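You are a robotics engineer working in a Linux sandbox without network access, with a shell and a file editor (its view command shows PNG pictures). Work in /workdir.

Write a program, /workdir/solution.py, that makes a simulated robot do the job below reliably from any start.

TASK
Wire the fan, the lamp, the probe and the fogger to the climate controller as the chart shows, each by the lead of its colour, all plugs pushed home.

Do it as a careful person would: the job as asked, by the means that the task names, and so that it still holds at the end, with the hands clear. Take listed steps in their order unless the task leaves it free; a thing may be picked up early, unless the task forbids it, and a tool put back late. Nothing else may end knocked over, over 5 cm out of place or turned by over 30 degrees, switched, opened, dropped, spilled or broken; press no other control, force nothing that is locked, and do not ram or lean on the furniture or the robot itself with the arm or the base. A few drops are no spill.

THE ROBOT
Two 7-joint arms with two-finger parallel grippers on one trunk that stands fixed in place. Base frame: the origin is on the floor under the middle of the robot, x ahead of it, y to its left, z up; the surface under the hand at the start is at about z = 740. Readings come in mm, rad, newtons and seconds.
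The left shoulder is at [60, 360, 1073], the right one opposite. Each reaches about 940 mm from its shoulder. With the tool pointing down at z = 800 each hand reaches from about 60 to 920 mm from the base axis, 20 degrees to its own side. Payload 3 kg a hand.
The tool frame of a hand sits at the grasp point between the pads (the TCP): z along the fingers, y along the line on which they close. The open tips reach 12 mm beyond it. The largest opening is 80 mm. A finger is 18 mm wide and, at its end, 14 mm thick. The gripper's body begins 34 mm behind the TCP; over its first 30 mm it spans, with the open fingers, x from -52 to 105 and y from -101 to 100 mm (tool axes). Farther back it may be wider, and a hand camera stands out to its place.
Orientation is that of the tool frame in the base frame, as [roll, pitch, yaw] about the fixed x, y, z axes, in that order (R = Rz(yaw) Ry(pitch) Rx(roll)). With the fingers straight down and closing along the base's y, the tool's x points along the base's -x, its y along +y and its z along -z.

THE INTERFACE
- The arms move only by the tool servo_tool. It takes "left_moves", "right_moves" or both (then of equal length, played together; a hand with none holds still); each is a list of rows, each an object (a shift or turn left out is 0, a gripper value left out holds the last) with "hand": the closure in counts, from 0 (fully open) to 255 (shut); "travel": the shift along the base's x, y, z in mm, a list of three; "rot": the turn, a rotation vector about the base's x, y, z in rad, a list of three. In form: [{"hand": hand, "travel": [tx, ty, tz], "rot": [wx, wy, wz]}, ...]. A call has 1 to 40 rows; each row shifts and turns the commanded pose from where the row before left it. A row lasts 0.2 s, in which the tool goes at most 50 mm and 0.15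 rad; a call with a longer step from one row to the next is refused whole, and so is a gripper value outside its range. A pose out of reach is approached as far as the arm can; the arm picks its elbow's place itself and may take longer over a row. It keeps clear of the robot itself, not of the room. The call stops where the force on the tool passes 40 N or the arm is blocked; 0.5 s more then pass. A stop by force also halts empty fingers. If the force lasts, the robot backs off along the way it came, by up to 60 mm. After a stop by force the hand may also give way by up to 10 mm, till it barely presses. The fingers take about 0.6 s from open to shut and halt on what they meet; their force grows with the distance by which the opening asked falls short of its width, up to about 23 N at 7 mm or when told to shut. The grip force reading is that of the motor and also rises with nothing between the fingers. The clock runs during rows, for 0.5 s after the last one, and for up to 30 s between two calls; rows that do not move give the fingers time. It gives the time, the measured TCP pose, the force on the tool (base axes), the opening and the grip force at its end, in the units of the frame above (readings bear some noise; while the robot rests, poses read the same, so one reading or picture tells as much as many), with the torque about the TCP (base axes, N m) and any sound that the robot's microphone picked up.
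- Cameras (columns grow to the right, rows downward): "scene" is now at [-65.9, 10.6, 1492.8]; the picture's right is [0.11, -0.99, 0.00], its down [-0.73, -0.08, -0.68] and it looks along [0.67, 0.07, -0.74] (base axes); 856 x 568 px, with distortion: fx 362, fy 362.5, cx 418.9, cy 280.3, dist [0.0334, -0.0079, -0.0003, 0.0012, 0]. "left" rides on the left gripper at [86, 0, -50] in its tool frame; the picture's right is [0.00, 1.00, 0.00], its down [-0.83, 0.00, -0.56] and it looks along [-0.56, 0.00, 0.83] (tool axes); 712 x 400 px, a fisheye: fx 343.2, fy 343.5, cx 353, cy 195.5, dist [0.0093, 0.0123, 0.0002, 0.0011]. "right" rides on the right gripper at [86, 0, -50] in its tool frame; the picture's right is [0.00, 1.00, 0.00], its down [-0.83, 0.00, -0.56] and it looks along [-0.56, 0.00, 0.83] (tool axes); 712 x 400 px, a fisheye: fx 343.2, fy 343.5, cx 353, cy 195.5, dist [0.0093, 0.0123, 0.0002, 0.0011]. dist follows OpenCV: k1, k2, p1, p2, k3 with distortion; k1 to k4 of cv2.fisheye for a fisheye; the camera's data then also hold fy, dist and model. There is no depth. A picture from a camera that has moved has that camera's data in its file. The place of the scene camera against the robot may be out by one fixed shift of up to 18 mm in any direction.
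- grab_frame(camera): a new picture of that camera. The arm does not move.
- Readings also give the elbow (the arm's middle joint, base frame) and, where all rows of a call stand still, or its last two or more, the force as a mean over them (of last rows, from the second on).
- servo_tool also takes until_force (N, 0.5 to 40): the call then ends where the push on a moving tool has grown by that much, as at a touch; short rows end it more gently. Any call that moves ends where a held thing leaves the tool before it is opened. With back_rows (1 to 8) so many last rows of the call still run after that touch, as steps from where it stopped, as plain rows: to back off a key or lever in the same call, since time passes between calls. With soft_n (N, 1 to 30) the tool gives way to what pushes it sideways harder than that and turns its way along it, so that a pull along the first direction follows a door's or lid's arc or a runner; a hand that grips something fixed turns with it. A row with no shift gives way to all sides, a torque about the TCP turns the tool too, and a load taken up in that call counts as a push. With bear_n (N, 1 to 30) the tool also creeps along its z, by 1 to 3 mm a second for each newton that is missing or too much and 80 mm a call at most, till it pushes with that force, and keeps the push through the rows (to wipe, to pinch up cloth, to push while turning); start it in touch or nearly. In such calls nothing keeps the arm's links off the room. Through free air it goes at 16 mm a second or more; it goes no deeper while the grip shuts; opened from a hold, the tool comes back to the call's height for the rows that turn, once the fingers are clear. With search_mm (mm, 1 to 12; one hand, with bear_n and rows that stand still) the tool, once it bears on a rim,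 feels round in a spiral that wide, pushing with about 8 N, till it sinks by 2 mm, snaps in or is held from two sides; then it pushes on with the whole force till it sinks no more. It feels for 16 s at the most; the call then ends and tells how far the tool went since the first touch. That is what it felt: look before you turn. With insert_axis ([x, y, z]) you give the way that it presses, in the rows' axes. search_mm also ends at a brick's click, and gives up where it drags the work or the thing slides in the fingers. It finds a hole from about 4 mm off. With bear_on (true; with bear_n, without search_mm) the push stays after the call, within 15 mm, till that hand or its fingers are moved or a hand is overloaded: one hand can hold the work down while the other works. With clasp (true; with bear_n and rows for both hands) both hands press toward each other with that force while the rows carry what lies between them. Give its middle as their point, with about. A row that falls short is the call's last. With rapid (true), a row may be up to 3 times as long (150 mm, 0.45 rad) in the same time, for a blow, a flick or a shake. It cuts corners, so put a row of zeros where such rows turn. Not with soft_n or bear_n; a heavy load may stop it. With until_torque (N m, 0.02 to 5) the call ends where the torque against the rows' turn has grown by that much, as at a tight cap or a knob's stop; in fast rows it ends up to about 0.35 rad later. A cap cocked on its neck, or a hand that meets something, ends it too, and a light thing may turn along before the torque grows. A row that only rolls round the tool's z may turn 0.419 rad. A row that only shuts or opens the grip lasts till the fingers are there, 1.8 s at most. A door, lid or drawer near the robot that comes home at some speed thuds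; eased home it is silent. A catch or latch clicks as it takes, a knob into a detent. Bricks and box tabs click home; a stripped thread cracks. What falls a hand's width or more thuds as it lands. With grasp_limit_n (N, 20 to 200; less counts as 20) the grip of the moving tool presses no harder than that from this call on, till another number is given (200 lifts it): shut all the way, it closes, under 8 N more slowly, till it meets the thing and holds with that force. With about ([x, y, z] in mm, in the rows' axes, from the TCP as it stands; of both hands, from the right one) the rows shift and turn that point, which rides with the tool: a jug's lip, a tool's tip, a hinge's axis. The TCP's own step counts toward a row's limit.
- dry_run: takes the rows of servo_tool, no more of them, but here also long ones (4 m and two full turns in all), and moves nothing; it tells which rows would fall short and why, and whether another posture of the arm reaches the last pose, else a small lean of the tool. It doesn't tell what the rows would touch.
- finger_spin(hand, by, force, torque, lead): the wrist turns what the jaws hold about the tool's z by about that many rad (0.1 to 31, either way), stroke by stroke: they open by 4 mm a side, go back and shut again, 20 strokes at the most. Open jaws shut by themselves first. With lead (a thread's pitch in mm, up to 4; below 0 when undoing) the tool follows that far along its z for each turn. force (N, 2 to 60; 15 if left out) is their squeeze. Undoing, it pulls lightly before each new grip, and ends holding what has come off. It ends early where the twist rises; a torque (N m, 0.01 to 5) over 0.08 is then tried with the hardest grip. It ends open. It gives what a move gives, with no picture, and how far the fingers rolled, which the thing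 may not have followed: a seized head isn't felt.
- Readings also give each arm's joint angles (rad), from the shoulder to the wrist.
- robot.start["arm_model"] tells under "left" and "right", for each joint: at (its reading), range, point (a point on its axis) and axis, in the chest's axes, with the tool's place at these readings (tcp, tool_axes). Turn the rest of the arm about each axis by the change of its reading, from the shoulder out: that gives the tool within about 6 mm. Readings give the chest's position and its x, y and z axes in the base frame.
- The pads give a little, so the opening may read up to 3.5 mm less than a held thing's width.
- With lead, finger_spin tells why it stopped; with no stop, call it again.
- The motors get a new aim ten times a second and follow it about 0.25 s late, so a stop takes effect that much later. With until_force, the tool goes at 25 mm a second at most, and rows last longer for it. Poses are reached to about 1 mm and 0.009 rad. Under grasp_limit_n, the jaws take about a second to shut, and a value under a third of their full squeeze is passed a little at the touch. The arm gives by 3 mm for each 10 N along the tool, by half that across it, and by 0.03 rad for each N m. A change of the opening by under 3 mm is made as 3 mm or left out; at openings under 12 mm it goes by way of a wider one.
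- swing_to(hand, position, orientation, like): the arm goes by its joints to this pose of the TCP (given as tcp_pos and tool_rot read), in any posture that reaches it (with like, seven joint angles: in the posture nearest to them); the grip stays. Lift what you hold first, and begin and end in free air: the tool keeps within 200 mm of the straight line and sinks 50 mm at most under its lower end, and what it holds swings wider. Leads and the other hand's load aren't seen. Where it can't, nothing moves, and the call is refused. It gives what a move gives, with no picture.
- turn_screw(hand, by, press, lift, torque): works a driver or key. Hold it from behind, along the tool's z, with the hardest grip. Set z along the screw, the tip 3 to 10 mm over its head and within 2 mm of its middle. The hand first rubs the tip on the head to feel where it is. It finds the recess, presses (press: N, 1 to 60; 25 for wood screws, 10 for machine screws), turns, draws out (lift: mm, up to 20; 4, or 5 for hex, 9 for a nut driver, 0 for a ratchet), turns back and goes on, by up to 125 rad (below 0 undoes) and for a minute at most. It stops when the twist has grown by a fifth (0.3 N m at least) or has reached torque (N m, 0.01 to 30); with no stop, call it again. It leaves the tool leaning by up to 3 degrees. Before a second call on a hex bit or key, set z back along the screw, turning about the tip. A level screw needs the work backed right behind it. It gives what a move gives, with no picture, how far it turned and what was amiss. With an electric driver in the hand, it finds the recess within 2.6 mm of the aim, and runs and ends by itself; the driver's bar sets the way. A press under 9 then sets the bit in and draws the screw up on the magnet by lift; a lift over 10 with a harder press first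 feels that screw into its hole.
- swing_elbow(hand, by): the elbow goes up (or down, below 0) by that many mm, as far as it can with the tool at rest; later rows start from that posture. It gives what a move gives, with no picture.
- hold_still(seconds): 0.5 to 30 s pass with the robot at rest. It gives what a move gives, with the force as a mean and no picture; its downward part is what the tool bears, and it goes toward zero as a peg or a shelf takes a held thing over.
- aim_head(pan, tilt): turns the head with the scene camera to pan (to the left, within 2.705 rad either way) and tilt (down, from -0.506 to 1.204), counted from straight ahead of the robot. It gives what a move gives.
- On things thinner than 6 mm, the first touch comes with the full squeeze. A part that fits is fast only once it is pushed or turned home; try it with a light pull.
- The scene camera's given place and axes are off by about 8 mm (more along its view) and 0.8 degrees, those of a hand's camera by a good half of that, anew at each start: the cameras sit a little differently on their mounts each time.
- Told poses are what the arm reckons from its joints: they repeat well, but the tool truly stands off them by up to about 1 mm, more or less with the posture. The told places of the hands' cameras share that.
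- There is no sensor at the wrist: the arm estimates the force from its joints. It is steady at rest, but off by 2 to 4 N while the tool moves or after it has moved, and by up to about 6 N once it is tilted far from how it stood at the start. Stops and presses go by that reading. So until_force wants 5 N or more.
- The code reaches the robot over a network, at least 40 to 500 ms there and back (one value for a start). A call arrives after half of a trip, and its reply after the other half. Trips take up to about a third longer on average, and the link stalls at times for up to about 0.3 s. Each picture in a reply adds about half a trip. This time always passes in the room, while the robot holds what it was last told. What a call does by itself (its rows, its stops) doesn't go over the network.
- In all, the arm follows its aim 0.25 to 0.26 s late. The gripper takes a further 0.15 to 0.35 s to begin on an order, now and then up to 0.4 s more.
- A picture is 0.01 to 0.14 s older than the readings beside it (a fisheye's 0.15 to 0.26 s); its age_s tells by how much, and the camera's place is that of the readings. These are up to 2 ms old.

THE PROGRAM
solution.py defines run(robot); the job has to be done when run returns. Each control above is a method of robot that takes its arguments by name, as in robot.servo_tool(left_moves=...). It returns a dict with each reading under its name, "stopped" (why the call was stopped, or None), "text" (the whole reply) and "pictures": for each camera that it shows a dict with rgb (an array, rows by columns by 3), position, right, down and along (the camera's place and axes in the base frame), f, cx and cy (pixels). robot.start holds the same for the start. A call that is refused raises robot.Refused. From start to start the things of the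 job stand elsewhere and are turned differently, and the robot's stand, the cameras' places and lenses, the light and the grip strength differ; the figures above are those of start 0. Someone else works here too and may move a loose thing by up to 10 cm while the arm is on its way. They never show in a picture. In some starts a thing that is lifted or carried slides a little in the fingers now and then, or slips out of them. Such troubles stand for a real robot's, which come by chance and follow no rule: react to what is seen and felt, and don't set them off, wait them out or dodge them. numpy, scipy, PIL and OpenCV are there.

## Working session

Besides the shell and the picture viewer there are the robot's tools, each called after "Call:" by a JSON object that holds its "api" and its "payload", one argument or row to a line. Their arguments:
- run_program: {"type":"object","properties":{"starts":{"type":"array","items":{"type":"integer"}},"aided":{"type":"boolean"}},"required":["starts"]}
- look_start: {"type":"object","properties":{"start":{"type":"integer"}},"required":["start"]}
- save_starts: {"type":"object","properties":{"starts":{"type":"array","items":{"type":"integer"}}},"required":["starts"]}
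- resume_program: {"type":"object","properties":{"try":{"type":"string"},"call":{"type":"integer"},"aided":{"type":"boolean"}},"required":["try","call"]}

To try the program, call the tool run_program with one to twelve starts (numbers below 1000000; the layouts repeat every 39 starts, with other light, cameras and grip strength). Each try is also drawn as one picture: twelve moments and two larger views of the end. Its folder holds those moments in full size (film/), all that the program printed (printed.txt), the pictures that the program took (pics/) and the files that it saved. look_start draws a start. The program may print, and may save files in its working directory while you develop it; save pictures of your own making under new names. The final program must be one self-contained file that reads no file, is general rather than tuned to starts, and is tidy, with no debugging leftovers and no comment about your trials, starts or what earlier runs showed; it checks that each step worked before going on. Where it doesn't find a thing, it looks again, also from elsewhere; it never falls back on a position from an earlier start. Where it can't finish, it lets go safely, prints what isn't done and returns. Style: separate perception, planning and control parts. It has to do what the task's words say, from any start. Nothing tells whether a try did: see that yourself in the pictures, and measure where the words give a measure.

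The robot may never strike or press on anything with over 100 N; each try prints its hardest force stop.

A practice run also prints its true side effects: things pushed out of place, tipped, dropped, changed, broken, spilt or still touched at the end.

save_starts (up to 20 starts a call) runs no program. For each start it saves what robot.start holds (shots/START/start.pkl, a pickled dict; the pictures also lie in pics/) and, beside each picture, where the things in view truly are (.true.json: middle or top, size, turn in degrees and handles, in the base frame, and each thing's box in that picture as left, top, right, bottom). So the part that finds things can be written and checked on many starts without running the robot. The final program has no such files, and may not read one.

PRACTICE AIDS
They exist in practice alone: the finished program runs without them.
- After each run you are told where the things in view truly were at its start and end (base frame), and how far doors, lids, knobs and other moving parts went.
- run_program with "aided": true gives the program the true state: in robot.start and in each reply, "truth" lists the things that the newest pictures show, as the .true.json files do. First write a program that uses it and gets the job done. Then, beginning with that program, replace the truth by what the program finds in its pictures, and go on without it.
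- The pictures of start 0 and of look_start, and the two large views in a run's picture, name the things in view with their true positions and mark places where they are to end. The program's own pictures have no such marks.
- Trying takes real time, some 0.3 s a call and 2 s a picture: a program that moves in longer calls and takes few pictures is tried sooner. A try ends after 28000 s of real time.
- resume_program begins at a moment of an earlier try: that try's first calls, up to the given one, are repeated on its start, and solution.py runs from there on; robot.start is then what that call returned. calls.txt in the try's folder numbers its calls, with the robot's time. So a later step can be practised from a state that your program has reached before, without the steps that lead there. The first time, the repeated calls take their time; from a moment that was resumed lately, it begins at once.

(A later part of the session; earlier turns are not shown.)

```bash
cd /workdir && cat src/c_leads.py src/d_kin.py
```

```text
# --------------------------------------------------------------------------
# Perception: plugs and cords
# --------------------------------------------------------------------------

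class TableMap:
    """The table from above at 1 mm a cell: which lead's colour shows where."""

    def __init__(self, views, low, high, sockets=()):
        self.low = np.array(low, float)
        x, y = np.meshgrid(np.arange(low[0], high[0]), np.arange(low[1], high[1]), indexing="ij")
        points = np.stack([x, y, np.full(x.shape, 3.0)], axis=-1)
        details = []
        for view in views:
            sight = view.pose.pos - points
            details.append(view.sees(points) * sight[..., 2] / (sight ** 2).sum(axis=-1))
        finest = np.max(details, axis=0)
        self.seen = finest > 0
        for socket in sockets:
            self.seen &= (x < 0) | (np.abs(y - socket.pos[1]) > 28)
        self.labels = np.full(x.shape, -1, np.int8)
        for view, detail in zip(views, details):
            use = self.seen & (detail > 0.97 * finest) & (self.labels < 0)
            self.labels[use] = colour_labels(view.sample(points)[use])

    def at(self, layer, points, outside=0):
        cells = np.rint(np.asarray(points)[..., :2] - self.low).astype(int)
        inside = ((cells >= 0) & (cells < layer.shape)).all(axis=-1)
        cells = np.clip(cells, 0, np.array(layer.shape) - 1)
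        return np.where(inside, layer[cells[..., 0], cells[..., 1]], outside)

    def mask(self, colour):
        return self.labels == COLOURS.index(colour)

    def cells(self, colour):
        """Where a colour shows in front of the devices, thinned out."""
        cells = np.argwhere(cv2.blur(self.mask(colour).astype(np.float32), (5, 5))[::2, ::2] > 0.4) * 2 + self.low
        return cells[cells[:, 0] < 0]


@dataclass(eq=False)
class Plug:
    """A plug's body; its x axis points along the pin."""
    pose: Pose
    socket: Socket = None

    @property
    def xy(self):
        return self.pose.pos[:2]

    @property
    def boot(self):
        return self.pose.apply([-BOOT_END, 0, 0])[:2]

    @property
    def looks_home(self):
        return self.pose.pos[0] > self.socket.seat().pos[0] - 4.5

    @property
    def points(self):
        """Middle lines of cords that would cover as much table as the plug."""
        return np.concatenate([patch_points(self.xy, self.pose.heading, np.arange(-12, 13, 4), [-5, 5]),
                               patch_points(self.xy, self.pose.heading, [-22, -17, 18, 24], [0])])


@dataclass(eq=False)
class Lead:
    """What is seen of a lead.

    The cord runs from a loose end on, and to the other loose plug if it is whole.
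    traces are other places where its colour shows; under names the leads that lie on it.
    """
    colour: str
    plugs: list
    cord: np.ndarray = field(default_factory=lambda: np.zeros((0, 2)))
    whole: bool = False
    traces: np.ndarray = field(default_factory=lambda: np.zeros((0, 2)))
    under: set = field(default_factory=set)

    @property
    def points(self):
        return np.concatenate([self.cord, self.traces, *(plug.points for plug in self.plugs)])

    @property
    def seated(self):
        return [plug for plug in self.plugs if plug.socket]

    @property
    def loose(self):
        return [plug for plug in self.plugs if plug.socket is None]

    @property
    def wired(self):
        return len(self.seated) == 2

    @property
    def made_out(self):
        return self.whole or (len(self.plugs) == 2 and bool(self.seated))


def lying(x, y, heading):
    return Pose([x, y, BODY_HALF[2]], turn("z", heading))


def body_outline(view, pose):
    """Points of a plug's body (in its frame) along its outline in a picture, and the outline's normals."""
    corners = np.array(list(itertools.product((-1, 1), repeat=3))) * (BODY_HALF - BODY_ROUNDING)
    pixels = view.project(pose.apply(corners))
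    hull = cv2.convexHull(pixels.astype(np.float32), returnPoints=False).ravel()
    points, normals = [], []
    for a, b in zip(hull, np.roll(hull, -1)):
        edge = pixels[b] - pixels[a]
        length = np.linalg.norm(edge)
        normal = np.array([edge[1], -edge[0]]) / (length + 1e-9)
        normal *= np.sign(normal @ (pixels[a] - pixels.mean(axis=0)))
        count = int(length / view.scale(pose.pos) / 1.5)
        for t in (np.arange(count) + 0.5) / max(count, 1):
            points.append(corners[a] + t * (corners[b] - corners[a]))
            normals.append(normal)
    return np.array(points).reshape(-1, 3), np.array(normals).reshape(-1, 2)


def colour_edges(view, colour, pixels, normals, reach):
    """How far along each normal the colour ends, in pixels; nan where it does not."""
    offsets = np.arange(-reach - 3, reach + 3.1, 0.25)
    rgb = view.sample_pixels(pixels[:, None] + offsets[:, None] * normals[:, None])
    own = colour_labels(rgb) == COLOURS.index(colour)
    strength = (chroma(rgb) * np.exp(-1j * np.radians(HUES[colour]))).real
    edges = np.full(len(pixels), np.nan)
    for i, (inside, profile) in enumerate(zip(own, strength)):
        ends = np.nonzero(inside[:-1] & ~inside[1:])[0]
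        ends = ends[np.abs(offsets[ends]) <= reach]
        if len(ends):
            end = ends[np.argmin(np.abs(offsets[ends]))]
            first = max(end - 12, 0)
            first += np.argmax(profile[first:end + 1])
            below = np.nonzero(profile[first:end + 10] < profile[first] / 2)[0]
            if len(below):
                edges[i] = offsets[first + below[0]] - 0.125
    return edges


def fit_plug(view, colour, pose_of, values, spread, reach=5.0):
    """Fit a plug's body to the outline of its colour.

    pose_of turns the values into a pose; spread says how far they may stray.
    Returns the values and the share of the outline that agrees with them.
    """
    start = values = np.array(values, float)
    agreement = 0.0
    for span in (reach, 0.6 * reach, 2.0, 1.5):
        points, normals = body_outline(view, pose_of(values))
        scale = view.scale(pose_of(values).pos)

        def outline(v):
            placed = pose_of(v).apply(points)
            return view.project(placed) + normals * (BODY_ROUNDING * view.scale(placed))[:, None]

        if len(points) < 10:
            return start, 0.0
        guess = outline(values)
        offsets = colour_edges(view, colour, guess, normals, max(span * scale, 1.5))
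        found = ~np.isnan(offsets)
        if found.sum() < 8:
            return start, 0.0

        def misfit(v):
            return (((outline(v) - guess) * normals).sum(axis=1) - offsets)[found]

        values = least_squares(lambda v: np.r_[misfit(v), (v - start) / spread], values,
                               loss="soft_l1", f_scale=0.5, x_scale=spread, max_nfev=15).x
        agreement = (np.abs(misfit(values)) < 0.6 + 0.4 * scale).sum() / len(points)
    return values, agreement


def fit_lying_plug(view, colour, pose):
    values, agreement = fit_plug(view, colour, lambda v: lying(*v), [*pose.pos[:2], pose.heading], [8, 8, 0.4])
    return lying(*values), agreement


def plug_guesses(table, colour):
    """Places and headings at which the colour is shaped like a plug with its cord, best first."""
    own = table.mask(colour).astype(np.float32)
    shown = np.where(table.labels >= 0, np.maximum(own, 0.5), 0.0)
    thick = cv2.blur(own, (11, 11))
    peaks = np.argwhere((thick > 0.62) & (thick >= ndimage.maximum_filter(thick, 9)))
    headings = np.radians(np.arange(0, 360, 8))
    parts = [(1.0, shown, np.arange(-12, 13, 3), np.arange(-5, 6, 2.5)),
             (0.5, shown, np.arange(-32, -16, 2), [-1, 0, 1]),
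             (-0.5, own, np.arange(20, 29, 2), np.arange(-6, 7, 2)),
             (-0.4, own, np.arange(-30, -19, 2), [-9, -7, 7, 9]),
             (-0.5, own, np.arange(-12, 13, 3), [-12, 12])]
    shapes = [(weight, layer, np.array([patch_points(0.0, h, along, across) for h in headings]))
              for weight, layer, along, across in parts]
    shifts = patch_points(0.0, 0.0, np.arange(-10, 11, 2), np.arange(-10, 11, 2))
    tried, guesses = [], []
    for peak in peaks[np.argsort(-thick[tuple(peaks.T)])] + table.low:
        if len(tried) < 12 and all(np.linalg.norm(peak - other) > 10 for other in tried):
            tried.append(peak)
            centres = peak + shifts
            score = sum(weight * table.at(layer, centres[:, None, None] + shape).mean(axis=-1)
                        for weight, layer, shape in shapes)
            place, heading = np.unravel_index(score.argmax(), score.shape)
            guesses.append((score.max(), lying(*centres[place], headings[heading])))
    return [pose for score, pose in sorted(guesses, key=lambda guess: -guess[0]) if score > 0.75]


def nearest_view(views, pose):
    """The view that shows a plug's body largest and unhidden, or None."""
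    corners = pose.apply(np.array(list(itertools.product((-1, 1), repeat=3))) * BODY_HALF)
    return max((view for view in views if view.sees(corners).all()), default=None,
               key=lambda view: view.scale(pose.pos))


def seated_plug(views, colour, socket):
    """The plug of this colour in a socket, or None."""
    view = nearest_view(views, socket.seat())
    if view is None:
        return None
    top = socket.seat().apply([np.c_[patch_points(0.0, 0.0, np.arange(-11, 12, 2), [-3, 0, 3]), np.full(36, 7.0)]])
    if (colour_labels(view.sample(top)) == COLOURS.index(colour)).mean() < 0.45:
        return None
    shift, agreement = fit_plug(view, colour, socket.seat().shifted, np.zeros(3), [8.0, 2.0, 0.3])
    return Plug(socket.seat().shifted(shift), socket) if agreement > 0.4 and abs(shift[1]) < 4 else None


def loose_plugs(table, views, colour, seated):
    plugs = []
    for guess in plug_guesses(table, colour):
        view = nearest_view(views, guess)
        if view is None or any(np.linalg.norm(view.project(guess.pos) - view.project(plug.pose.pos))
                               < 14 * view.scale(guess.pos) for plug in seated):
            continue
        pose, agreement = fit_lying_plug(view, colour, guess)
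        if agreement > 0.35 and all(np.linalg.norm(pose.pos[:2] - plug.xy) > 12 for _, plug in plugs):
            plugs.append((agreement, Plug(pose)))
    return [plug for _, plug in sorted(plugs, key=lambda item: -item[0])][:2 - len(seated)]


def lying_plug_near(view, colour, plug):
    """A lying plug as a close view shows it, or None if it is not where it was."""
    table = TableMap([view], plug.xy - 60, plug.xy + 60)
    fits = [fit_lying_plug(view, colour, guess) for guess in [plug.pose] + plug_guesses(table, colour)[:2]]
    pose, agreement = max(fits, key=lambda fit: fit[1])
    distance, angle = pose.gap(plug.pose)
    return Plug(pose) if agreement > 0.5 and distance < 10 and angle < 0.5 else None


def trace_cord(table, colour, plug, goal=None, length=1.2 * CORD_LENGTH):
    """Follow a cord from a plug's boot, under other cords and through crossings.

    Returns its middle line in steps of 2 mm, and whether it came to the goal.
    """
    own = cv2.GaussianBlur(table.mask(colour).astype(np.float32), (0, 0), 1.3)
    gain = np.maximum(np.minimum(6 * own, 2.0 + 0.8 * own) - 1.5,
                      np.where(table.labels >= 0, -0.2, np.where(table.seen, -1.5, -0.5)))
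    stride, bends = np.array([2.0, 4.0, 6.0, 8.0]), np.radians(np.arange(-40, 41, 5))
    starts = patch_points(plug.boot, plug.pose.heading, [0], [-3, 0, 3])
    paths, headings, scores = starts[:, None], np.full(3, plug.pose.heading + np.pi), np.zeros(3)
    best = (0.0, paths[1], False)
    for step in range(int(length / 8)):
        headings = (headings[:, None] + bends).ravel()
        parent = np.repeat(np.arange(len(paths)), len(bends))
        points = paths[parent, -1][:, None] + direction(headings)[:, None] * stride[:, None]
        scores = scores[parent] + table.at(gain, points, -1.0).mean(axis=1) - 1.5 * np.tile(bends ** 2, len(paths))
        order = np.argsort(-scores)
        states = np.c_[points[:, -1] / 2.5, wrap(headings) / 0.25].round()[order]
        keep = order[np.sort(np.unique(states, axis=0, return_index=True)[1])[:150]]
        paths = np.concatenate([paths[parent[keep]], points[keep]], axis=1)
        headings, scores = headings[keep], scores[keep]
        if goal is not None:
            there = np.nonzero(np.linalg.norm(paths[:, -1] - goal, axis=1) < 9)[0]
            if len(there) and step * 8 > 0.65 * CORD_LENGTH and scores[there[0]] > 0.3 * step:
                return paths[there[0]], True
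        if scores[0] > best[0]:
            best = (scores[0], paths[0], False)
        elif scores[0] < best[0] - 10:
            break
    return best[1:]


def find_lead(table, views, colour, sockets):
    """The lead of a colour, which belongs in these sockets."""
    seated = [plug for socket in sockets if (plug := seated_plug(views, colour, socket))]
    lead = Lead(colour, (loose_plugs(table, views, colour, seated) if len(seated) < 2 else []) + seated)
    if lead.loose:
        goal = lead.plugs[1].boot if len(lead.loose) == 2 else None
        lead.cord, lead.whole = trace_cord(table, colour, lead.plugs[0], goal)
        if len(lead.loose) == 2 and not lead.whole:
            cord, whole = trace_cord(table, colour, lead.plugs[1], lead.plugs[0].boot)
            if whole or len(cord) > len(lead.cord):
                lead.plugs, lead.cord, lead.whole = lead.plugs[::-1], cord, whole
        spines = [patch_points(plug.xy, plug.pose.heading, np.arange(-BOOT_END, 10, 2), [0]) for plug in lead.loose]
        shown = table.at(table.labels, np.concatenate([lead.cord, *spines]), -1)
        lead.under = {other for index, other in enumerate(COLOURS) if other != colour and (shown == index).any()}
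    elif len(seated) == 1:
        lead.cord = trace_cord(table, colour, seated[0])[0][::-1]
    if not lead.whole:
        cells = table.cells(colour)
        lead.traces = cells[distances(cells, lead.points) > 16]
    return lead


def leads_in(views, targets, area):
    table = TableMap(views, *area, sockets=sum(targets.values(), []))
    return [find_lead(table, views, colour, sockets) for colour, sockets in targets.items()]


def cord_shift(view, colour, stretch):
    """How far a stretch of cord lies off where it was seen before, or None if it is gone."""
    middle = stretch.mean(axis=0)
    table = TableMap([view], middle - 60, middle + 60)
    own = cv2.GaussianBlur(table.mask(colour).astype(np.float32), (0, 0), 1.5)
    shifts = np.arange(-10, 10.1, 0.5)[:, None] * direction(bearing(stretch[-1] - stretch[0]) + np.pi / 2)
    score = table.at(own, stretch + shifts[:, None]).mean(axis=1)
    return shifts[score.argmax()] if score.max() > 0.45 else None


def held_plug(view, colour, expected):
    """The pose in the tool frame of the plug between the fingers, or None."""
    def pose_of(values):
        return view.gripper @ expected @ Pose(values[:3], turn("y", values[3]))

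    fits = [fit_plug(view, colour, pose_of, [0, 0, drop, 0], [6.0, 3.0, 4.0, 0.2], reach=4.0) for drop in (0, -4)]
    values, agreement = max(fits, key=lambda fit: fit[1])
    return view.gripper.inverse() @ pose_of(values) if agreement > 0.55 else None


# --------------------------------------------------------------------------
# Planning: reach
# --------------------------------------------------------------------------

class Kinematics:
    """One arm's joints, from the model that the robot gives, in the base frame."""

    def __init__(self, model, chest):
        self.rest = np.array(model["at"])
        self.range = np.array(model["range"])
        self.points = chest.apply(model["point"])
        axes = np.array(model["axis"]) @ chest.rot.T
        self.axes = axes / np.linalg.norm(axes, axis=1, keepdims=True)
        self.tool = chest @ Pose(model["tcp"], Rotation.from_matrix(np.array(model["tool_axes"]).T).as_matrix())
        self.known = {}

    def forward(self, joints):
        """The tool's pose and its Jacobian."""
        turns = Rotation.from_rotvec(self.axes * (joints - self.rest)[:, None]).as_matrix()
        chain, points, axes = Pose(np.zeros(3), np.eye(3)), [], []
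        for point, axis, rot in zip(self.points, self.axes, turns):
            points.append(chain.apply(point))
            axes.append(chain.rot @ axis)
            chain = chain @ Pose(point - rot @ point, rot)
        tool = chain @ self.tool
        return tool, np.hstack([np.cross(axes, tool.pos - np.array(points)), axes]).T

    def posture(self, target):
        """The joint angles for a pose with upper arm and forearm least twisted, or None."""
        twist = np.diag([0.0, 0, 1, 0, 1, 0, 0])
        joints = self.rest - twist @ self.rest
        weights = np.array([1, 1, 1, 300, 300, 300])
        for _ in range(60):
            tool, jacobian = self.forward(joints)
            error = np.r_[target.pos - tool.pos, rotation_vector(target.rot @ tool.rot.T)] * weights
            jacobian = jacobian * weights[:, None]
            step = np.linalg.solve(jacobian.T @ jacobian + 50 * twist + 50 * np.eye(7),
                                   jacobian.T @ error - 50 * twist @ joints)
            if np.abs(step).max() < 0.002:
                return joints if np.linalg.norm(error) < 3.0 else None
            joints = joints + step * min(1.0, 0.4 / np.abs(step).max())
        return None

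    def margin(self, target):
        """How far the joints stay from their ends at a pose; below zero it is out of reach."""
        joints = self.posture(target)
        if joints is None:
            return -1.0
        bend, twist = joints[3] - 0.8, 1.5 - np.abs(joints[[2, 4]]).max()
        return min((joints - self.range[:, 0]).min(), (self.range[:, 1] - joints).min(), bend, twist)

    def reaches(self, target):
        key = (*np.round(target.pos), *np.round(target.rot.ravel(), 2))
            self.known[key] = self.margin(target) > 0.03
```

```bash
cd /workdir && cat dev/hooks.py dev/lg.sh; wc -l dev/*.py; ls runs | tail -20
```

```text
def _install(robot):
    G=globals(); cnt=Counter(); st={'seq':[]}
    def note(*a): print('##',*a,file=robot.f,flush=True)
    def bench(): return (st['rig'].bench.pos,st['rig'].bench.rot)
    def keep(name,view,**k):
        cnt[name]+=1; pickle.dump({'view':flat(view),'bench':bench(),'truth':robot.truth,**k},open(f'{name}{cnt[name]:02d}.pkl','wb'))
    def truth_err(colour,pose):
        ts=[t for t in robot.truth or [] if t['name']==colour+' plug']
        if not ts or pose is None: return ''
        q=st['rig'].bench@pose; t=min(ts,key=lambda t:np.linalg.norm(t['centre']-q.pos))
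        return np.r_[(q.apply([2 if colour=='green' else 0,0,0])-t['centre'])@q.rot,np.degrees(wrap(q.heading-np.radians(t['yaw']+90)))]
    ri=Rig.__init__
    def init(s): ri(s); st['rig']=s
    Rig.__init__=init
    fl=G['find_lead']
    def find_lead(table,views,*a): st['table'],st['views']=table,views; return fl(table,views,*a)
    G['find_lead']=find_lead
    ns=Planner.next_step
    def next_step(s,leads):
        st['planner']=s; state={'tries':dict(s.tries),'setbacks':dict(s.setbacks),'pile':list(s.pile),'home':[x.pos[1] for x in s.home]}
        t=time.process_time(); step=ns(s,leads); t=time.process_time()-t
        cnt['map']+=1; im=draw(st['table'],leads); tb=st['table']
        px=lambda p:tuple(int(v) for v in (np.array(tb.labels.shape)-1-(np.asarray(p)[:2]-tb.low))[::-1])
        if isinstance(step,Wiring): cv2.arrowedLine(im,px(step.plug.xy),px(step.socket.pos),(0,200,200),2); d=f'{step.plug.xy} {np.degrees(step.plug.pose.heading):.0f} -> {step.socket.pos[1]:.0f}'
        elif isinstance(step,Moving): cv2.arrowedLine(im,px(step.plug.xy),px(step.target.pos),(255,120,0),2); d=f'{step.plug.xy} {np.degrees(step.plug.pose.heading):.0f} grip {[g is step.grip for g in HIGH_GRIPS].index(True)} -> {step.target.pos[:2]} {np.degrees(step.target.heading):.0f}'
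        elif step: cv2.arrowedLine(im,px(step.pinch.pos),px(step.descent[-1].pos),(200,0,200),2); d=f'{step.pinch.pos[:2]} -> {step.descent[-1].pos[:2]}'
        d=f'{step.purpose} {step.hand} {step.colour} {d}' if step else 'none'
        cv2.imwrite(f'map{cnt["map"]:02d}.png',im[:,:,::-1])
        pickle.dump({'views':[flat(v) for v in st['views']],'bench':bench(),'targets':{c:[x.pos for x in p] for c,p in s.targets.items()},**state},open(f'map{cnt["map"]:02d}.pkl','wb'))
        note(f'[{cnt["map"]}] call {robot.n} views {len(st["views"])} plan {t:.1f}s',d,'|',' '.join(f'{l.colour[0]}{len(l.seated)}{len(l.loose)}{"w" if l.whole else ""}{"".join("<"+u[0] for u in l.under)}' for l in leads))
        note('over',*[f'{(p.pose.pos-p.socket.seat().pos)[0]:.1f}' for l in leads for p in l.seated])
        st['seq'].append(d[0]+(step.colour[0].upper() if step else '')+('+'*(len(st['views'])>4)))
        return step
    Planner.next_step=next_step
    lp=G['lying_plug_near']
    def lying_plug_near(view,colour,plug):
        r=lp(view,colour,plug); pose=plug.pose; keep('near',view,colour=colour,pose=(pose.pos,pose.rot))
        note('near',colour,None if r is None else (r.pose.pos-pose.pos,round(float(np.degrees(wrap(r.pose.heading-pose.heading))),1),round(float(fit_lying_plug(view,colour,r.pose)[1]),2)),'err',r and truth_err(colour,r.pose)); st['ref']=None; return r
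    G['lying_plug_near']=lying_plug_near
    hp=G['held_plug']
    def held_plug(view,colour,exp):
        r=hp(view,colour,exp); keep('held',view,colour=colour)
        if r is None: note('held None')
        else:
            d=exp.inverse()@r; ref=st.get('ref')
            if ref is None: st['ref']=r; note('taken',colour,d.pos,np.degrees(rotation_vector(d.rot))[1:2],'nominal err',truth_err(colour,view.gripper@exp))
            else: e=ref.inverse()@r; note('slide',colour,e.pos,np.degrees(rotation_vector(e.rot))[1:2],'nominal err',truth_err(colour,view.gripper@exp))
        return r
    G['held_plug']=held_plug
    sp=G['seated_plug']
    def seated_plug(views,colour,socket):
        r=sp(views,colour,socket)
        if len(views)==1:
            st['ref']=None; keep('seat',views[0],colour=colour,socket=socket.pos); note('seat',colour,round(socket.pos[1]),None if r is None else r.pose.pos-socket.seat().pos,'true',truth_err(colour,socket.seat()))
        return r
    G['seated_plug']=seated_plug
    return st
_run=run
def run(robot):
    robot=Logged(robot); st=_install(robot)
    _p=print
    def both(*a,**k):
        _p(*a,**k)
        if 'file' not in k: _p('## !!',*a,file=robot.f,flush=True)
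    globals()['print']=both
    try: _run(robot)
    finally: _p(' '.join(st['seq']),'| elbow',robot.elbow,'swings',robot.swings,robot.odd)
#!/bin/sh
# lg.sh run-folder [from to] : condensed log
sed -E 's/(left|right) joints allow a turn about the tool.s z of: \[[^]]*\]( \| )?//g; s/servo_tool //; s/; the commanded pose[^|]*//; s/the force on the tool changed by as much as was asked/touch/; s/_moves//g; s/stops so far[^|]*//' runs/$1/log.txt | awk -v a=${2:-0} -v b=${3:-99999} '{ if ($1 ~ /^[0-9]+$/) n=$1; if (n>=a && n<=b) print }' | cut -c1-${W:-260}
   12 dev/cam_test.py
   48 dev/carry_test.py
   31 dev/dbg.py
    9 dev/elbow_test.py
   25 dev/exp_head.py
   68 dev/hooks.py
   32 dev/lib.py
   11 dev/m.py
    9 dev/maps.py
    9 dev/mont.py
   33 dev/off.py
    8 dev/pull_test.py
   24 dev/survey_test.py
   22 dev/t1.py
   18 dev/t10.py
   29 dev/t2.py
   12 dev/t3.py
   20 dev/t4.py
   19 dev/t5.py
    9 dev/t6.py
   25 dev/t7.py
    7 dev/t8.py
   13 dev/t9.py
  493 total
015_start20
015_start22
015_start4
016_start4
017_start4
018_start4
019_start22
020_start1
020_start10
020_start11
020_start12
020_start14
020_start2
020_start3
020_start5
020_start6
020_start7
020_start8
020_start9
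021_start10
```

```bash
cd /workdir && cat src/b_view.py
```

```text
# --------------------------------------------------------------------------
# Perception: cameras and colours
# --------------------------------------------------------------------------

class View:
    """A hand camera's fisheye picture and the pose that it was taken from."""

    def __init__(self, hand, picture, tool, opening):
        self.hand, self.tool, self.opening, self.rgb = hand, tool, opening, picture["rgb"]
        axes = np.array([picture["right"], picture["down"], picture["along"]]).T
        self.told = Pose(picture["position"], Rotation.from_matrix(axes).as_matrix())
        self.pose, self.gripper = self.told, tool
        self.focal = np.array([picture["f"], picture["fy"]])
        self.centre = np.array([picture["cx"], picture["cy"]])
        self.distortion = np.asarray(picture["dist"], float)
        self.balanced = white_balance(self.rgb)

    def place(self, bench, mount):
        """Put the view into the bench frame, corrected for how the camera sits on its mount."""
        self.pose, self.gripper = bench.inverse() @ self.told @ mount, bench.inverse() @ self.tool
        return self

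    def project(self, points):
        local = (np.asarray(points, float) - self.pose.pos) @ self.pose.rot
        radius = np.hypot(local[..., 0], local[..., 1]) + 1e-9
        angle = np.arctan2(radius, local[..., 2])
        bent = angle * np.polyval(np.r_[self.distortion[::-1], 1.0], angle ** 2)
        return local[..., :2] * (bent / radius)[..., None] * self.focal + self.centre

    def scale(self, points):
        """Pixels per mm at these points."""
        return self.focal[0] / np.linalg.norm(points - self.pose.pos, axis=-1)

    def sees(self, points):
        """Whether points fall inside the picture, and not behind the gripper."""
        rows, columns = self.rgb.shape[:2]
        free = np.zeros((rows, columns), np.uint8)
        cv2.circle(free, tuple(self.centre.astype(int)), int(1.06 * self.focal[0]), 1, -1)
        for corners in finger_blocks(self.opening):
            outline = cv2.convexHull(self.project(self.gripper.apply(corners)).astype(np.int32))
            cv2.fillConvexPoly(free, outline, 0)
            cv2.polylines(free, [outline], True, 0, 9)
        free[[0, 1, -2, -1]] = free[:, [0, 1, -2, -1]] = 0
        pixel = np.clip(self.project(points), 0, [columns - 1, rows - 1]).astype(int)
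        return free[pixel[..., 1], pixel[..., 0]] > 0

    def sample(self, points):
        return self.sample_pixels(self.project(points))

    def sample_pixels(self, pixel):
        pixel = pixel.astype(np.float32)
        return cv2.remap(self.balanced, pixel[..., 0], pixel[..., 1], cv2.INTER_LINEAR)

    def brightness(self, points):
        return self.sample(points).mean(axis=-1)


def finger_blocks(opening):
    """The corners of blocks that enclose the fingers and the palm, in the tool frame."""
    profiles = ([(0, 12.5), (12, 12.5), (0, -9), (15, -9)], [(5, -9), (15, -9), (16, -36), (30, -36)])
    for side in (-1, 1):
        for profile in profiles:
            yield [(x, side * (opening / 2 + y), z) for y, z in profile for x in (-10, 10)]
        yield [(x, side * y, -35) for y in (60, 80, 101) for x in (-20, 0, 22)]


def white_balance(rgb):
    """The picture as floats, with its greyish parts made neutral."""
    image = rgb.astype(np.float32)
    pixels = image[::4, ::4].reshape(-1, 3)
    top, bottom = pixels.max(axis=1), pixels.min(axis=1)
    grey = pixels[(top > 50) & (top < 250) & (top - bottom < 0.25 * top)]
    if len(grey) < 50:
        return image
    return image / np.median(grey / grey.mean(axis=1, keepdims=True), axis=0).astype(np.float32)


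def chroma(rgb):
    """Colour as a complex number: its angle is the hue, and grey is zero."""
    red, green, blue = rgb[..., 0], rgb[..., 1], rgb[..., 2]
    return red - (green + blue) / 2 + 1j * (green - blue) * np.sqrt(0.75)


def colour_labels(rgb):
    """The index of each pixel's lead colour, or -1."""
    tint = chroma(rgb)
    saturation, hue = np.abs(tint) / np.maximum(rgb.max(axis=-1), 50.0), np.angle(tint)
    labels = np.full(tint.shape, -1, np.int8)
    for index, colour in enumerate(COLOURS):
        near = np.abs(wrap(hue - np.radians(HUES[colour]))) < np.radians(21)
        labels[near & (saturation > LEAST_SATURATION[colour])] = index
    return labels


def upright_grid(x, ys, zs):
    """Points of an upright plane, in rows and columns."""
    y, z = np.meshgrid(ys, zs)
    return np.stack([np.full_like(y, x), y, z], axis=-1)


# --------------------------------------------------------------------------
# Perception: sockets, labels and the chart
# --------------------------------------------------------------------------

@dataclass(eq=False)
class Socket:
    pos: np.ndarray
    on_controller: bool
    port: str = ""

    def seat(self):
        """The pose of a plug's body when it is home."""
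        return Pose(self.pos - [BODY_HALF[0], 0, 0], np.eye(3))

    def __str__(self):
        return f"the {'controller' if self.on_controller else 'device'} socket {self.port}"


def find_rings(view, x, ys, zs):
    """Dark holes in light rings on the upright plane at x, as (contrast, point)."""
    grid = upright_grid(x, ys, zs)
    grey = cv2.GaussianBlur(view.brightness(grid), (0, 0), 0.6)

    def around(radius):
        offsets = radius * direction(np.arange(12) * np.pi / 6)
        return np.array([ndimage.shift(grey, offset, order=1) for offset in offsets])

    ring = np.concatenate([around(5.0), around(6.2)])
    low, high = ring.min(axis=0), ring.max(axis=0)
    contrast = (low - grey - 0.5 * (high - low)) / (ring.mean(axis=0) + 20)
    peaks = (contrast == ndimage.maximum_filter(contrast, 15)) & (contrast > 0.06)
    return [(contrast[row, column], grid[row, column]) for row, column in np.argwhere(peaks)]


def ring_pixel(view, point):
    """The exact pixel of a ring's middle: where its brightness gradients meet."""
    span = np.arange(-11, 11.01, 0.25)
    offsets = np.stack(np.meshgrid(span, span), axis=-1)
    window = np.clip(RING_RADIUS + 2 - np.linalg.norm(offsets, axis=-1), 0, 1)
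    for _ in range(4):
        grey = view.brightness(upright_grid(point[0], point[1] + span, point[2] + span))
        d_row, d_column = np.gradient(cv2.GaussianBlur(grey, (0, 0), 2))
        normal = (np.stack([-d_row, d_column], axis=-1) * window[..., None]).reshape(-1, 2)
        shift = np.linalg.lstsq(normal, (normal * offsets.reshape(-1, 2)).sum(axis=1), rcond=None)[0]
        point = point + np.r_[0.0, shift]
    return view.project(point)


def rings_over_table(view, table_z):
    """Rings anywhere ahead of the camera, placed at the height of a socket."""
    eye, height = view.pose.pos, table_z + SOCKET_HEIGHT
    found = []
    for x in eye[0] + np.arange(150, 520, 25):
        for contrast, point in find_rings(view, x, eye[1] + np.arange(-380.0, 380), height + np.arange(-18.0, 19)):
            found.append((contrast, eye + (point - eye) * (height - eye[2]) / (point[2] - eye[2])))
    rings = []
    for _, point in sorted(found, key=lambda item: -item[0]):
        if all(np.linalg.norm(point - other) > 20 for other in rings):
            rings.append(point)
    return np.array(rings).reshape(-1, 3)


def controller_frame(rings):
    """The bench frame from four evenly spaced rings in a line, or None."""
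    best, frame = 2.5, None
    for four in itertools.combinations(rings[np.argsort(rings[:, 1])], len(PORTS)):
        four = np.array(four)
        steps = np.diff(four[:, :2], axis=0)
        step = steps.mean(axis=0)
        unevenness = np.abs((steps - step) * [0.4, 1.0]).max()
        if 30 < step[1] < 60 and abs(step[0]) < 0.5 * step[1] and unevenness < best:
            in_line = rings[np.abs((rings - four.mean(axis=0))[:, :2] @ [step[1], -step[0]]) < 25 * step[1]]
            slope = np.polyfit(in_line[:, 1], in_line[:, 0], 1)[0]
            best, frame = unevenness, Pose(four.mean(axis=0) - SOCKET_HEIGHT * UP, turn("z", -np.arctan(slope)))
    return frame


class Rig:
    """The bench frame, the sockets and the cameras' mounting errors, fitted to all sightings of rings."""

    def __init__(self):
        self.bench = Pose(np.zeros(3), np.eye(3))
        self.mounts = {hand: Pose(np.zeros(3), np.eye(3)) for hand in HANDS}
        self.points, self.sightings = [], []

    def place(self, view):
        return view.place(self.bench, self.mounts[view.hand])

    def add(self, view):
        """Take in the rings that a view shows along the row, and fit anew."""
        ys = np.arange(-330.0, 330) + self.place(view).pose.pos[1]
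        rings = find_rings(view, 0.0, ys, SOCKET_HEIGHT + np.arange(-24.0, 25))
        if len(rings) < 2:
            return
        level = np.median([point[2] for _, point in rings])
        rings = np.array([point for _, point in rings if abs(point[2] - level) < 7
                          and -view.pose.pos[0] > 0.45 * np.linalg.norm(point - view.pose.pos)])
        if len(rings) < 2:
            return
        seen = {}
        for point, y in zip(rings, self._aligned(rings[:, 1], view.pose.pos[1])):
            near = [i for i, known in enumerate(self.points) if abs(known[1] - y) < 15]
            if not near:
                self.points.append(np.array([0.0, y, SOCKET_HEIGHT]))
            seen.setdefault(near[0] if near else len(self.points) - 1, ring_pixel(view, point))
        self.sightings.append((view, list(seen), np.array(list(seen.values()))))
        self._fit()

    def _aligned(self, ys, eye):
        """Places along the row, shifted and stretched a little to match the known ones."""
        if not self.points:
            return ys
        known = np.array(self.points)[:, 1]
        tries = [eye + (ys - eye) * stretch + shift
                 for stretch in np.arange(0.92, 1.09, 0.01) for shift in range(-30, 31, 2)]
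        return min(tries, key=lambda t: np.minimum(np.abs(t[:, None] - known).min(axis=1), 10).sum()
                   + 0.05 * np.abs(t - ys).sum())

    def _fit(self):
        def mounts_of(values):
            return {hand: Pose(v[:3], Rotation.from_rotvec(v[3:] / 500).as_matrix())
                    for hand, v in zip(HANDS, values[:12].reshape(2, 6))}

        def residuals(values):
            mounts, points = mounts_of(values), values[12:].reshape(-1, 3)
            parts = [values[:12] / 10]
            for view, indices, pixels in self.sightings:
                parts.append((view.place(self.bench, mounts[view.hand]).project(points[indices]) - pixels).ravel())
            line = np.polyval(np.polyfit(points[:, 1], points[:, 0], 1), points[:, 1])
            parts += [(points[:, 0] - line) / 2, (points[:, 2] - points[:, 2].mean()) / 2]
            parts.append([points[:, 2].mean() - SOCKET_HEIGHT])
            return np.concatenate(parts)

        start = [np.r_[m.pos, rotation_vector(m.rot) * 500] for m in self.mounts.values()] + self.points
        values = least_squares(residuals, np.concatenate(start), loss="soft_l1", f_scale=0.6, max_nfev=40).x
        self.mounts, points = mounts_of(values), values[12:].reshape(-1, 3)
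        slope, offset = np.polyfit(points[:, 1], points[:, 0], 1)
        change = Pose([offset, 0, 0], turn("z", -np.arctan(slope)))
        self.bench, self.points = self.bench @ change, list(change.inverse().apply(points))
        for view, _, _ in self.sightings:
            self.place(view)

    def sockets(self):
        """The rings seen at least twice: the four in the middle are the controller's."""
        counts = np.bincount(sum((indices for _, indices, _ in self.sightings), []), minlength=len(self.points))
        points = sorted((p for p, n in zip(self.points, counts) if n >= 2), key=lambda p: abs(p[1]))
        return [Socket(point, index < len(PORTS)) for index, point in enumerate(points)]


def word_shape(ink):
    """A word's ink, cropped and brought to a standard size, and its width over its height."""
    rows, columns = np.nonzero(ink > 0.5)
    if len(rows) < 10:
        return np.zeros(12 * 48), 1.0
    crop = ink[rows.min():rows.max() + 1, columns.min():columns.max() + 1].astype(np.float32)
    shape = cv2.GaussianBlur(cv2.resize(crop, (48, 12), interpolation=cv2.INTER_AREA), (0, 0), 0.9).ravel()
    return (shape - shape.mean()) / (shape.std() * np.sqrt(shape.size) + 1e-6), crop.shape[1] / crop.shape[0]


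def ink_of(grey):
    """How much each pixel differs from the ground, from 0 to 1, without marks that run off the patch."""
    ground = np.median(grey)
    ink = np.abs(grey - ground)
    ink = np.clip(ink / (np.percentile(ink, 96) + 1e-6), 0, 1)
    parts, _ = ndimage.label(ink > 0.5)
    border = np.unique(np.r_[parts[0], parts[-1], parts[:, 0], parts[:, -1]])
    return ink * ~np.isin(parts, border[border > 0])


def read_ports(patches):
    """Which of four patches bears which port's name, or None if they are not plain to read."""
    models = []
    for port in PORTS:
        canvas = np.zeros((90, 320), np.uint8)
        cv2.putText(canvas, port, (10, 70), cv2.FONT_HERSHEY_SIMPLEX, 2.0, 255, 8)
        models.append(word_shape(canvas / 255.0))
    words = [word_shape(ink_of(patch)) for patch in patches]
    likeness = np.array([[shape @ model - 0.5 * abs(np.log(aspect / model_aspect))
                          for model, model_aspect in models] for shape, aspect in words])
    rows, columns = linear_sum_assignment(-likeness)
    return [PORTS[c] for c in columns] if likeness[rows, columns].mean() > 0.3 else None


def read_labels(sockets, views):
    """Name the sockets after the labels above them; tells whether that worked."""
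    def patch(socket):
        grid = upright_grid(socket.pos[0], socket.pos[1] - np.arange(-22, 22, 0.25),
                            socket.pos[2] + np.arange(23.5, 9, -0.25))

        def sharpness(view):
            sight = socket.pos - view.pose.pos
            return view.sees(grid).all() * sight[0] / (sight @ sight)
        return max(views, key=sharpness).brightness(grid)

    for on_controller in (True, False):
        group = [s for s in sockets if s.on_controller == on_controller]
        ports = read_ports([patch(s) for s in group]) if len(group) == len(PORTS) else None
        if ports is None:
            return False
        for socket, port in zip(group, ports):
            socket.port = port
    return True


def read_chart(view):
    """The colour of each port's lead: a bar on the chart with the port's name at its left end."""
    step = 0.5
    grid = upright_grid(150.0, np.arange(300, -300, -step), np.arange(470, 90, -step))
    rgb = view.sample(grid)
    labels = np.where(view.sees(grid), colour_labels(rgb), -1)
    patches = []
    for index in range(len(COLOURS)):
        _, _, boxes, _ = cv2.connectedComponentsWithStats((labels == index).astype(np.uint8))
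        bars = [box for box in boxes[1:] if box[2] * step > 70 and box[2] > 4 * box[3]]
        if not bars:
            return None
        left, top, width, height, _ = max(bars, key=lambda box: box[2])
        middle, half = top + height // 2, int(0.13 * width)
        patch = rgb[max(middle - half, 0):middle + half, max(left - int(0.58 * width), 0):left - 2]
        if patch.size == 0:
            return None
        patches.append(patch.mean(axis=-1))
    ports = read_ports(patches)
    return ports and dict(zip(ports, COLOURS))
```

```bash
cd /workdir && cat dev/dbg.py; cat dev/t7.py; grep -n "bear_n" runs/020_start*/log.txt | sed -E 's/(left|right) joints allow[^]]*\]//g' | cut -c1-260 | head -40
```

```text
import pickle, time
np.set_printoptions(precision=1,suppress=True,linewidth=200)
def flat(v): return {k:((x.pos,x.rot) if isinstance(x,Pose) else x) for k,x in v.__dict__.items() if k!='balanced'}
PAL=np.array([[220,40,40],[230,190,20],[30,150,60],[40,80,220],[200,200,200]])
def draw(table,leads,sc=1):
    im=PAL[table.labels].astype(np.uint8); im[~table.seen]=120
    im=cv2.resize(im,None,fx=sc,fy=sc,interpolation=cv2.INTER_NEAREST)
    px=lambda p:((np.asarray(p)[...,:2]-table.low+.5)[...,::-1]*sc).round().astype(np.int32)
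    cv2.polylines(im,[px([[0,-320],[0,320]])],False,(90,90,90),1)
    for l in leads:
        if len(l.cord): cv2.polylines(im,[px(l.cord)],False,(0,0,0) if l.whole else (255,0,255),1)
        for p in l.plugs: cv2.polylines(im,[px(p.pose.apply([[-14,-7,0],[14,-7,0],[24,0,0],[14,7,0],[-14,7,0]]))],True,(255,255,255) if p.socket else (0,0,0),1)
    return np.ascontiguousarray(im[::-1,::-1])

class Logged:
    def __init__(s,r): s.r=r; s.start=r.start; s.Refused=r.Refused; s.n=0; s.f=open('log.txt','w'); s.truth={}; s.elbow=0; s.swings=0; s.odd=[]
    def __getattr__(s,name):
        def call(**k):
            s.n+=1
            o=getattr(s.r,name)(**k)
            if name=='grab_frame':
                s.truth=o.get('truth',[]); print(s.n,'grab',k['camera'],file=s.f); return o
            opt={a:(len(b) if 'moves' in a else b) for a,b in k.items() if a not in('insert_axis','position','like','orientation')}
            s.elbow=max(s.elbow,round(o['left_elbow'][1]),-round(o['right_elbow'][1])); s.swings+=name=='swing_to'
            s.odd+=[(s.n,w) for w in ('leant','thud','pop','left the tool','crack') if w in o['text']]
            hs=[h for h in HANDS if h+'_moves' in k or k.get('hand')==h]
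            extra=[l for l in o['text'].splitlines() if not l.startswith(('left_','right_','clock','chest','head '))]
            print(s.n,round(o['clock'],1),name,opt,*[(o[h+'_tcp_pos'],o[h+'_ft_force'],o[h+'_grip_width']) for h in hs],*[f'E{h[0]}{np.round(o[h+"_elbow"]).astype(int)}J{np.round(np.degrees(o[h+"_joint angles"])).astype(int)}'.replace('  ',' ') for h in hs],'STOP '+str(o['stopped']) if o['stopped'] else '',' | '.join(extra),file=s.f,flush=True)
            return o
        return call
exec(open('/workdir/dev/off.py').read())
def load(r,k):
    d=pickle.load(open(f'/workdir/runs/{r}/map{k:02d}.pkl','rb')); views=[unflat(v) for v in d['views']]
    n=int(r.split('start')[1])%39
    pl,tg,arms=offline_planner(d,n if n<26 else 0); table=TableMap(views,*TABLE_AREA,sockets=sum(tg.values(),[]))
    leads=[find_lead(table,views,c,tg[c]) for c in tg]
    if 'tries' in d:
        pl.tries.update(d['tries']); pl.setbacks.update(d['setbacks']); pl.pile=d['pile']; pl.home={s for p in tg.values() for s in p if s.pos[1] in d['home']}
    else: pl.home={p.socket for l in leads for p in l.seated}
    return d,views,pl,tg,arms,table,leads
def desc(st):
    if not st: return None
    return (st.purpose,st.hand,st.colour,*((st.plug.xy,round(st.socket.pos[1])) if isinstance(st,Wiring) else (st.plug.xy,st.target.pos[:2],round(np.degrees(st.target.heading))) if isinstance(st,Moving) else (st.pinch.pos[:2],st.descent[-1].pos[:2])))
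if __name__=='__main__':
  for a in sys.argv[1:]:
    r,k=a.split(':'); d,views,pl,tg,arms,table,leads=load(r,int(k))
    save(draw(table,leads),'a')
    if os.environ.get('V'):
      for l in leads:
        print(l.colour,l.whole,l.under,[(p.xy,round(np.degrees(p.pose.heading)),bool(p.socket)) for p in l.plugs])
        for p in l.loose:
            po=plug_poses(p.pose)
            print('   dev',clear_of_devices(*po),'fit',fingers_fit(po[-1].pos[:2],p.pose.heading,l,others_than(l,leads)),{h:[round(float(arms.kinematics[h].margin(arms.rig.bench@q)),2) for q in po] for h in HANDS})
    for _ in range(int(os.environ.get('N',1))):
        t=time.time(); st=pl.next_step(leads); print(a,desc(st),round(time.time()-t,1))
runs/020_start1/log.txt:67:60 106.0 servo_tool {'right_moves': 4, 'bear_n': 28.0} ([762.9, -85.4, 781.1], [-15.7, -5.6, 4.4], 13.3) Er[ 348 -268 1197]J[ 17 53  3 89 -46 15 60]   | heard: snap
runs/020_start1/log.txt:96:83 146.2 servo_tool {'left_moves': 4, 'bear_n': 28.0} ([762.0, 23.0, 780.9], [-27.0, 5.4, 3.7], 13.3) El[ 344 237 1177]J[ 23 57  3 82 -41 21 60]   | heard: snap
runs/020_start1/log.txt:144:123 233.1 servo_tool {'left_moves': 4, 'bear_n': 28.0} ([762.0, 155.2, 781.3], [-22.1, 0.3, 4.2], 13.3) El[ 349 301 1213]J[ 11 50  3 96 -48 11 58]   | heard: snap
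runs/020_start1/log.txt:173:146 272.9 servo_tool {'left_moves': 4, 'bear_n': 28.0} ([762.7, 263.9, 780.2], [-19.3, 0.2, 1.4], 13.3) El[ 347 336 1226]J[ 5 47 -1 103 -37  3 41]   | heard: snap
runs/020_start1/log.txt:241:204 402.6 servo_tool {'right_moves': 4, 'bear_n': 28.0} ([762.0, -195.7, 780.5], [-21.4, -4.9, 3.6], 13.3) Er[ 343 -290 1220]J[ 16 49 -5 101 -30  4 42]   | heard: snap
runs/020_start1/log.txt:315:263 512.7 servo_tool {'left_moves': 4, 'bear_n': 28.0} ([761.5, 67.2, 780.6], [-24.8, 4.3, 2.2], 13.3) El[ 355 280 1189]J[ 12 55 11 87 -56 20 67]   | heard: snap
runs/020_start1/log.txt:423:356 719.2 servo_tool {'left_moves': 4, 'bear_n': 28.0} ([762.7, 374.3, 780.9], [-19.3, 1.8, 2.8], 13.3) El[ 345 375 1231]J[ -3 46  1 107 -7 -1  4]   | heard: snap
runs/020_start1/log.txt:452:379 757.5 servo_tool {'left_moves': 4, 'bear_n': 28.0} ([761.3, 111.5, 779.8], [-13.4, 1.1, -3.2], 13.3) El[ 326 223 1203]J[ 31 52 -13 96 -10  8 35]   | heard: snap
runs/020_start10/log.txt:65:58 116.2 servo_tool {'right_moves': 4, 'bear_n': 28.0} ([713.1, -135.8, 781.0], [-22.8, -0.8, 0.7], 13.4) Er[ 316 -241 1237]J[ 29 45 -13 108 -28  2 50]   | heard: snap
runs/020_start10/log.txt:94:81 158.9 servo_tool {'right_moves': 4, 'bear_n': 28.0} ([713.5, -26.5, 781.1], [-25.6, -4.6, 3.4], 13.4) Er[ 318 -218 1213]J[ 30 50 -6 95 -39 13 64]   | heard: snap
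runs/020_start10/log.txt:143:122 254.8 servo_tool {'left_moves': 4, 'bear_n': 28.0} ([713.2, 61.4, 781.1], [-23.4, 3.6, 5.8], 13.4) El[ 279 158 1207]J[ 49 52 -24 101 18  7 20]   | heard: snap
runs/020_start10/log.txt:172:145 298.1 servo_tool {'left_moves': 4, 'bear_n': 28.0} ([713.9, 324.7, 781.8], [-24.9, 0.5, 8.7], 13.4) El[ 330 337 1255]J[ 6 41 -3 118 -1 -7  5]   | heard: snap
runs/020_start10/log.txt:220:185 385.0 servo_tool {'left_moves': 4, 'bear_n': 28.0} ([713.7, 214.5, 780.9], [-22.5, 1.3, 5.6], 13.4) El[ 313 240 1242]J[ 29 45 -12 113 26 -3 -4]   | heard: snap
runs/020_start10/log.txt:249:208 426.4 servo_tool {'left_moves': 4, 'bear_n': 28.0} ([712.9, 105.8, 780.7], [-22.2, 0.7, 3.8], 13.4) El[ 294 190 1224]J[ 41 48 -19 107  9  2 23]   | heard: snap
runs/020_start10/log.txt:278:231 471.7 servo_tool {'left_moves': 4, 'bear_n': 28.0} ([713.8, 17.5, 781.3], [-26.7, 4.0, 6.6], 13.4) El[ 308 198 1209]J[ 36 51 -11 95 -29 12 58]   | heard: snap
runs/020_start10/log.txt:327:271 550.8 servo_tool {'right_moves': 4, 'bear_n': 28.0} ([707.8, -245.7, 781.8], [-20.2, 0.6, 2.8], 13.2) Er[ 333 -347 1251]J[ 2 42  1 109 -69  3 72]  
runs/020_start10/log.txt:334:277 575.8 servo_tool {'right_moves': 4, 'bear_n': 28.0, 'search_mm': 4.0} ([708.3, -246.3, 785.0], [-12.8, 2.4, -0.1], 13.2) Er[ 332 -352 1253]J[ 1 42  3 110 -65  3 65]   | the right tool went since the first touch: [2.5, -0.5, 3.7
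runs/020_start10/log.txt:341:283 584.0 servo_tool {'right_moves': 4, 'bear_n': 28.0} ([709.3, -245.7, 784.4], [-13.1, 1.9, 2.2], 13.2) Er[ 332 -342 1252]J[ 4 42 -1 110 -67  1 70]  
runs/020_start10/log.txt:372:308 636.2 servo_tool {'right_moves': 4, 'bear_n': 28.0} ([712.2, -246.0, 781.0], [-25.0, 2.8, 3.9], 13.4) Er[ 330 -310 1251]J[ 13 43 -9 113 -42 -3 51]   | heard: snap
runs/020_start11/log.txt:63:56 90.5 servo_tool {'right_moves': 4, 'bear_n': 28.0} ([764.7, -25.6, 781.1], [-26.1, -3.2, 4.6], 13.3) Er[ 340 -229 1177]J[ 25 57 -1 82 -35 19 56]   | heard: snap
runs/020_start11/log.txt:92:79 127.2 servo_tool {'right_moves': 4, 'bear_n': 28.0} ([764.1, -134.8, 780.8], [-25.4, -1.5, 4.8], 13.3) Er[ 338 -255 1209]J[ 23 51 -7 96 -25  8 43]   | heard: snap
runs/020_start11/log.txt:159:136 245.0 servo_tool {'left_moves': 4, 'bear_n': 28.0} ([763.5, 61.4, 781.1], [-24.9, 6.6, 2.4], 13.3) El[ 324 207 1189]J[ 34 55 -12 89 -13 12 41]   | heard: snap
runs/020_start11/log.txt:188:159 282.7 servo_tool {'left_moves': 4, 'bear_n': 28.0} ([763.0, 324.3, 780.0], [-22.5, 3.3, 1.9], 13.3) El[ 347 361 1229]J[ 0 47  0 106 -26  0 27]   | heard: snap
runs/020_start11/log.txt:255:216 404.1 servo_tool {'left_moves': 4, 'bear_n': 28.0} ([762.9, 214.7, 780.6], [-24.7, 2.4, 2.2], 13.5) El[ 341 287 1222]J[ 17 48 -7 103 -16  3 30]   | heard: snap
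runs/020_start11/log.txt:284:239 438.6 servo_tool {'left_moves': 4, 'bear_n': 28.0} ([762.0, 105.1, 781.4], [-19.9, 4.2, 3.6], 13.3) El[ 337 248 1204]J[ 24 52 -6 93 -30 11 49]   | heard: snap
runs/020_start11/log.txt:352:297 559.4 servo_tool {'right_moves': 4, 'bear_n': 28.0} ([762.5, -244.9, 781.4], [-2.4, 1.2, 1.6], 13.3) Er[ 330 -249 1218]J[ 26 49 -14 103 34  2 -15] STOP stopped in row 3 (right hand): the force on the tool passed its limit at 40
runs/020_start11/log.txt:381:320 596.5 servo_tool {'right_moves': 4, 'bear_n': 28.0} ([763.4, 18.5, 781.6], [-23.9, -2.7, 5.8], 13.3) Er[ 291 -140 1142]J[ 50 65 -27 77 17 21 27]   | heard: snap | stops so far: 1, the hardest at 40 N
runs/020_start12/log.txt:101:90 218.0 servo_tool {'right_moves': 4, 'bear_n': 28.0} ([713.4, -25.6, 781.4], [-25.7, -1.8, 6.1], 13.3) Er[ 322 -225 1213]J[ 28 50 -3 94 -43 15 66]   | heard: snap
runs/020_start12/log.txt:130:113 264.3 servo_tool {'right_moves': 4, 'bear_n': 28.0} ([712.9, -134.7, 781.3], [-24.2, -1.4, 5.9], 13.3) Er[ 317 -244 1238]J[ 28 45 -12 107 -31  3 51]   | heard: snap
runs/020_start12/log.txt:179:154 363.1 servo_tool {'left_moves': 4, 'bear_n': 28.0} ([710.1, 105.9, 780.8], [-24.2, 4.6, 6.5], 13.1) El[ 299 202 1229]J[ 39 47 -18 107 -6  3 35]   | heard: snap
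runs/020_start12/log.txt:208:177 410.0 servo_tool {'left_moves': 4, 'bear_n': 28.0} ([710.5, 214.8, 780.6], [-23.1, 2.2, 7.2], 13.1) El[ 313 246 1245]J[ 28 44 -13 115 13 -4  8]   | heard: snap
runs/020_start12/log.txt:277:236 558.7 servo_tool {'left_moves': 4, 'bear_n': 28.0} ([711.3, 324.9, 780.4], [-17.6, 0.6, 5.1], 13.1) El[ 329 311 1252]J[ 11 42 -1 115 43 -6 -34]   | heard: snap
runs/020_start12/log.txt:307:260 606.8 servo_tool {'left_moves': 4, 'bear_n': 28.0} ([711.0, 61.9, 780.7], [-18.6, 6.5, 6.5], 13.1) El[ 297 191 1220]J[ 40 49 -17 102 -12  7 44]   | heard: snap
runs/020_start12/log.txt:355:300 697.1 servo_tool {'right_moves': 4, 'bear_n': 28.0} ([712.7, -244.9, 780.7], [-25.0, -2.6, 3.2], 13.3) Er[ 319 -264 1247]J[ 23 43 -9 115 21 -5 -5]   | heard: snap
runs/020_start12/log.txt:384:323 743.3 servo_tool {'right_moves': 4, 'bear_n': 28.0} ([713.7, 18.5, 781.0], [-25.0, -3.2, 5.9], 13.3) Er[ 275 -140 1184]J[ 52 56 -23 91  7 14 35]   | heard: snap
runs/020_start14/log.txt:120:107 222.0 servo_tool {'right_moves': 4, 'bear_n': 28.0} ([711.6, -134.7, 780.8], [-26.9, -2.6, 4.2], 13.1) Er[ 309 -226 1236]J[ 33 46 -15 109 -16  1 40]   | heard: snap
runs/020_start14/log.txt:149:130 261.4 servo_tool {'right_moves': 4, 'bear_n': 28.0} ([711.7, -25.8, 781.0], [-24.4, -5.7, 5.6], 13.1) Er[ 307 -199 1213]J[ 36 50 -11 97 -28 11 57]   | heard: snap
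runs/020_start14/log.txt:198:171 345.2 servo_tool {'left_moves': 4, 'bear_n': 28.0} ([713.4, 61.8, 781.1], [-24.2, 5.1, 5.2], 13.1) El[ 310 211 1222]J[ 34 49 -12 101 -28  8 55]   | heard: snap
runs/020_start14/log.txt:227:194 383.4 servo_tool {'left_moves': 4, 'bear_n': 28.0} ([712.6, 324.9, 780.6], [-22.8, -0.8, 3.3], 13.1) El[ 332 351 1254]J[ 3 42 -5 116 -31 -6 32]   | heard: snap
runs/020_start14/log.txt:295:252 508.6 servo_tool {'left_moves': 4, 'bear_n': 28.0} ([712.6, 215.2, 780.9], [-26.1, 2.4, 3.7], 13.1) El[ 316 253 1245]J[ 26 44 -12 115 10 -4  9]   | heard: snap
```

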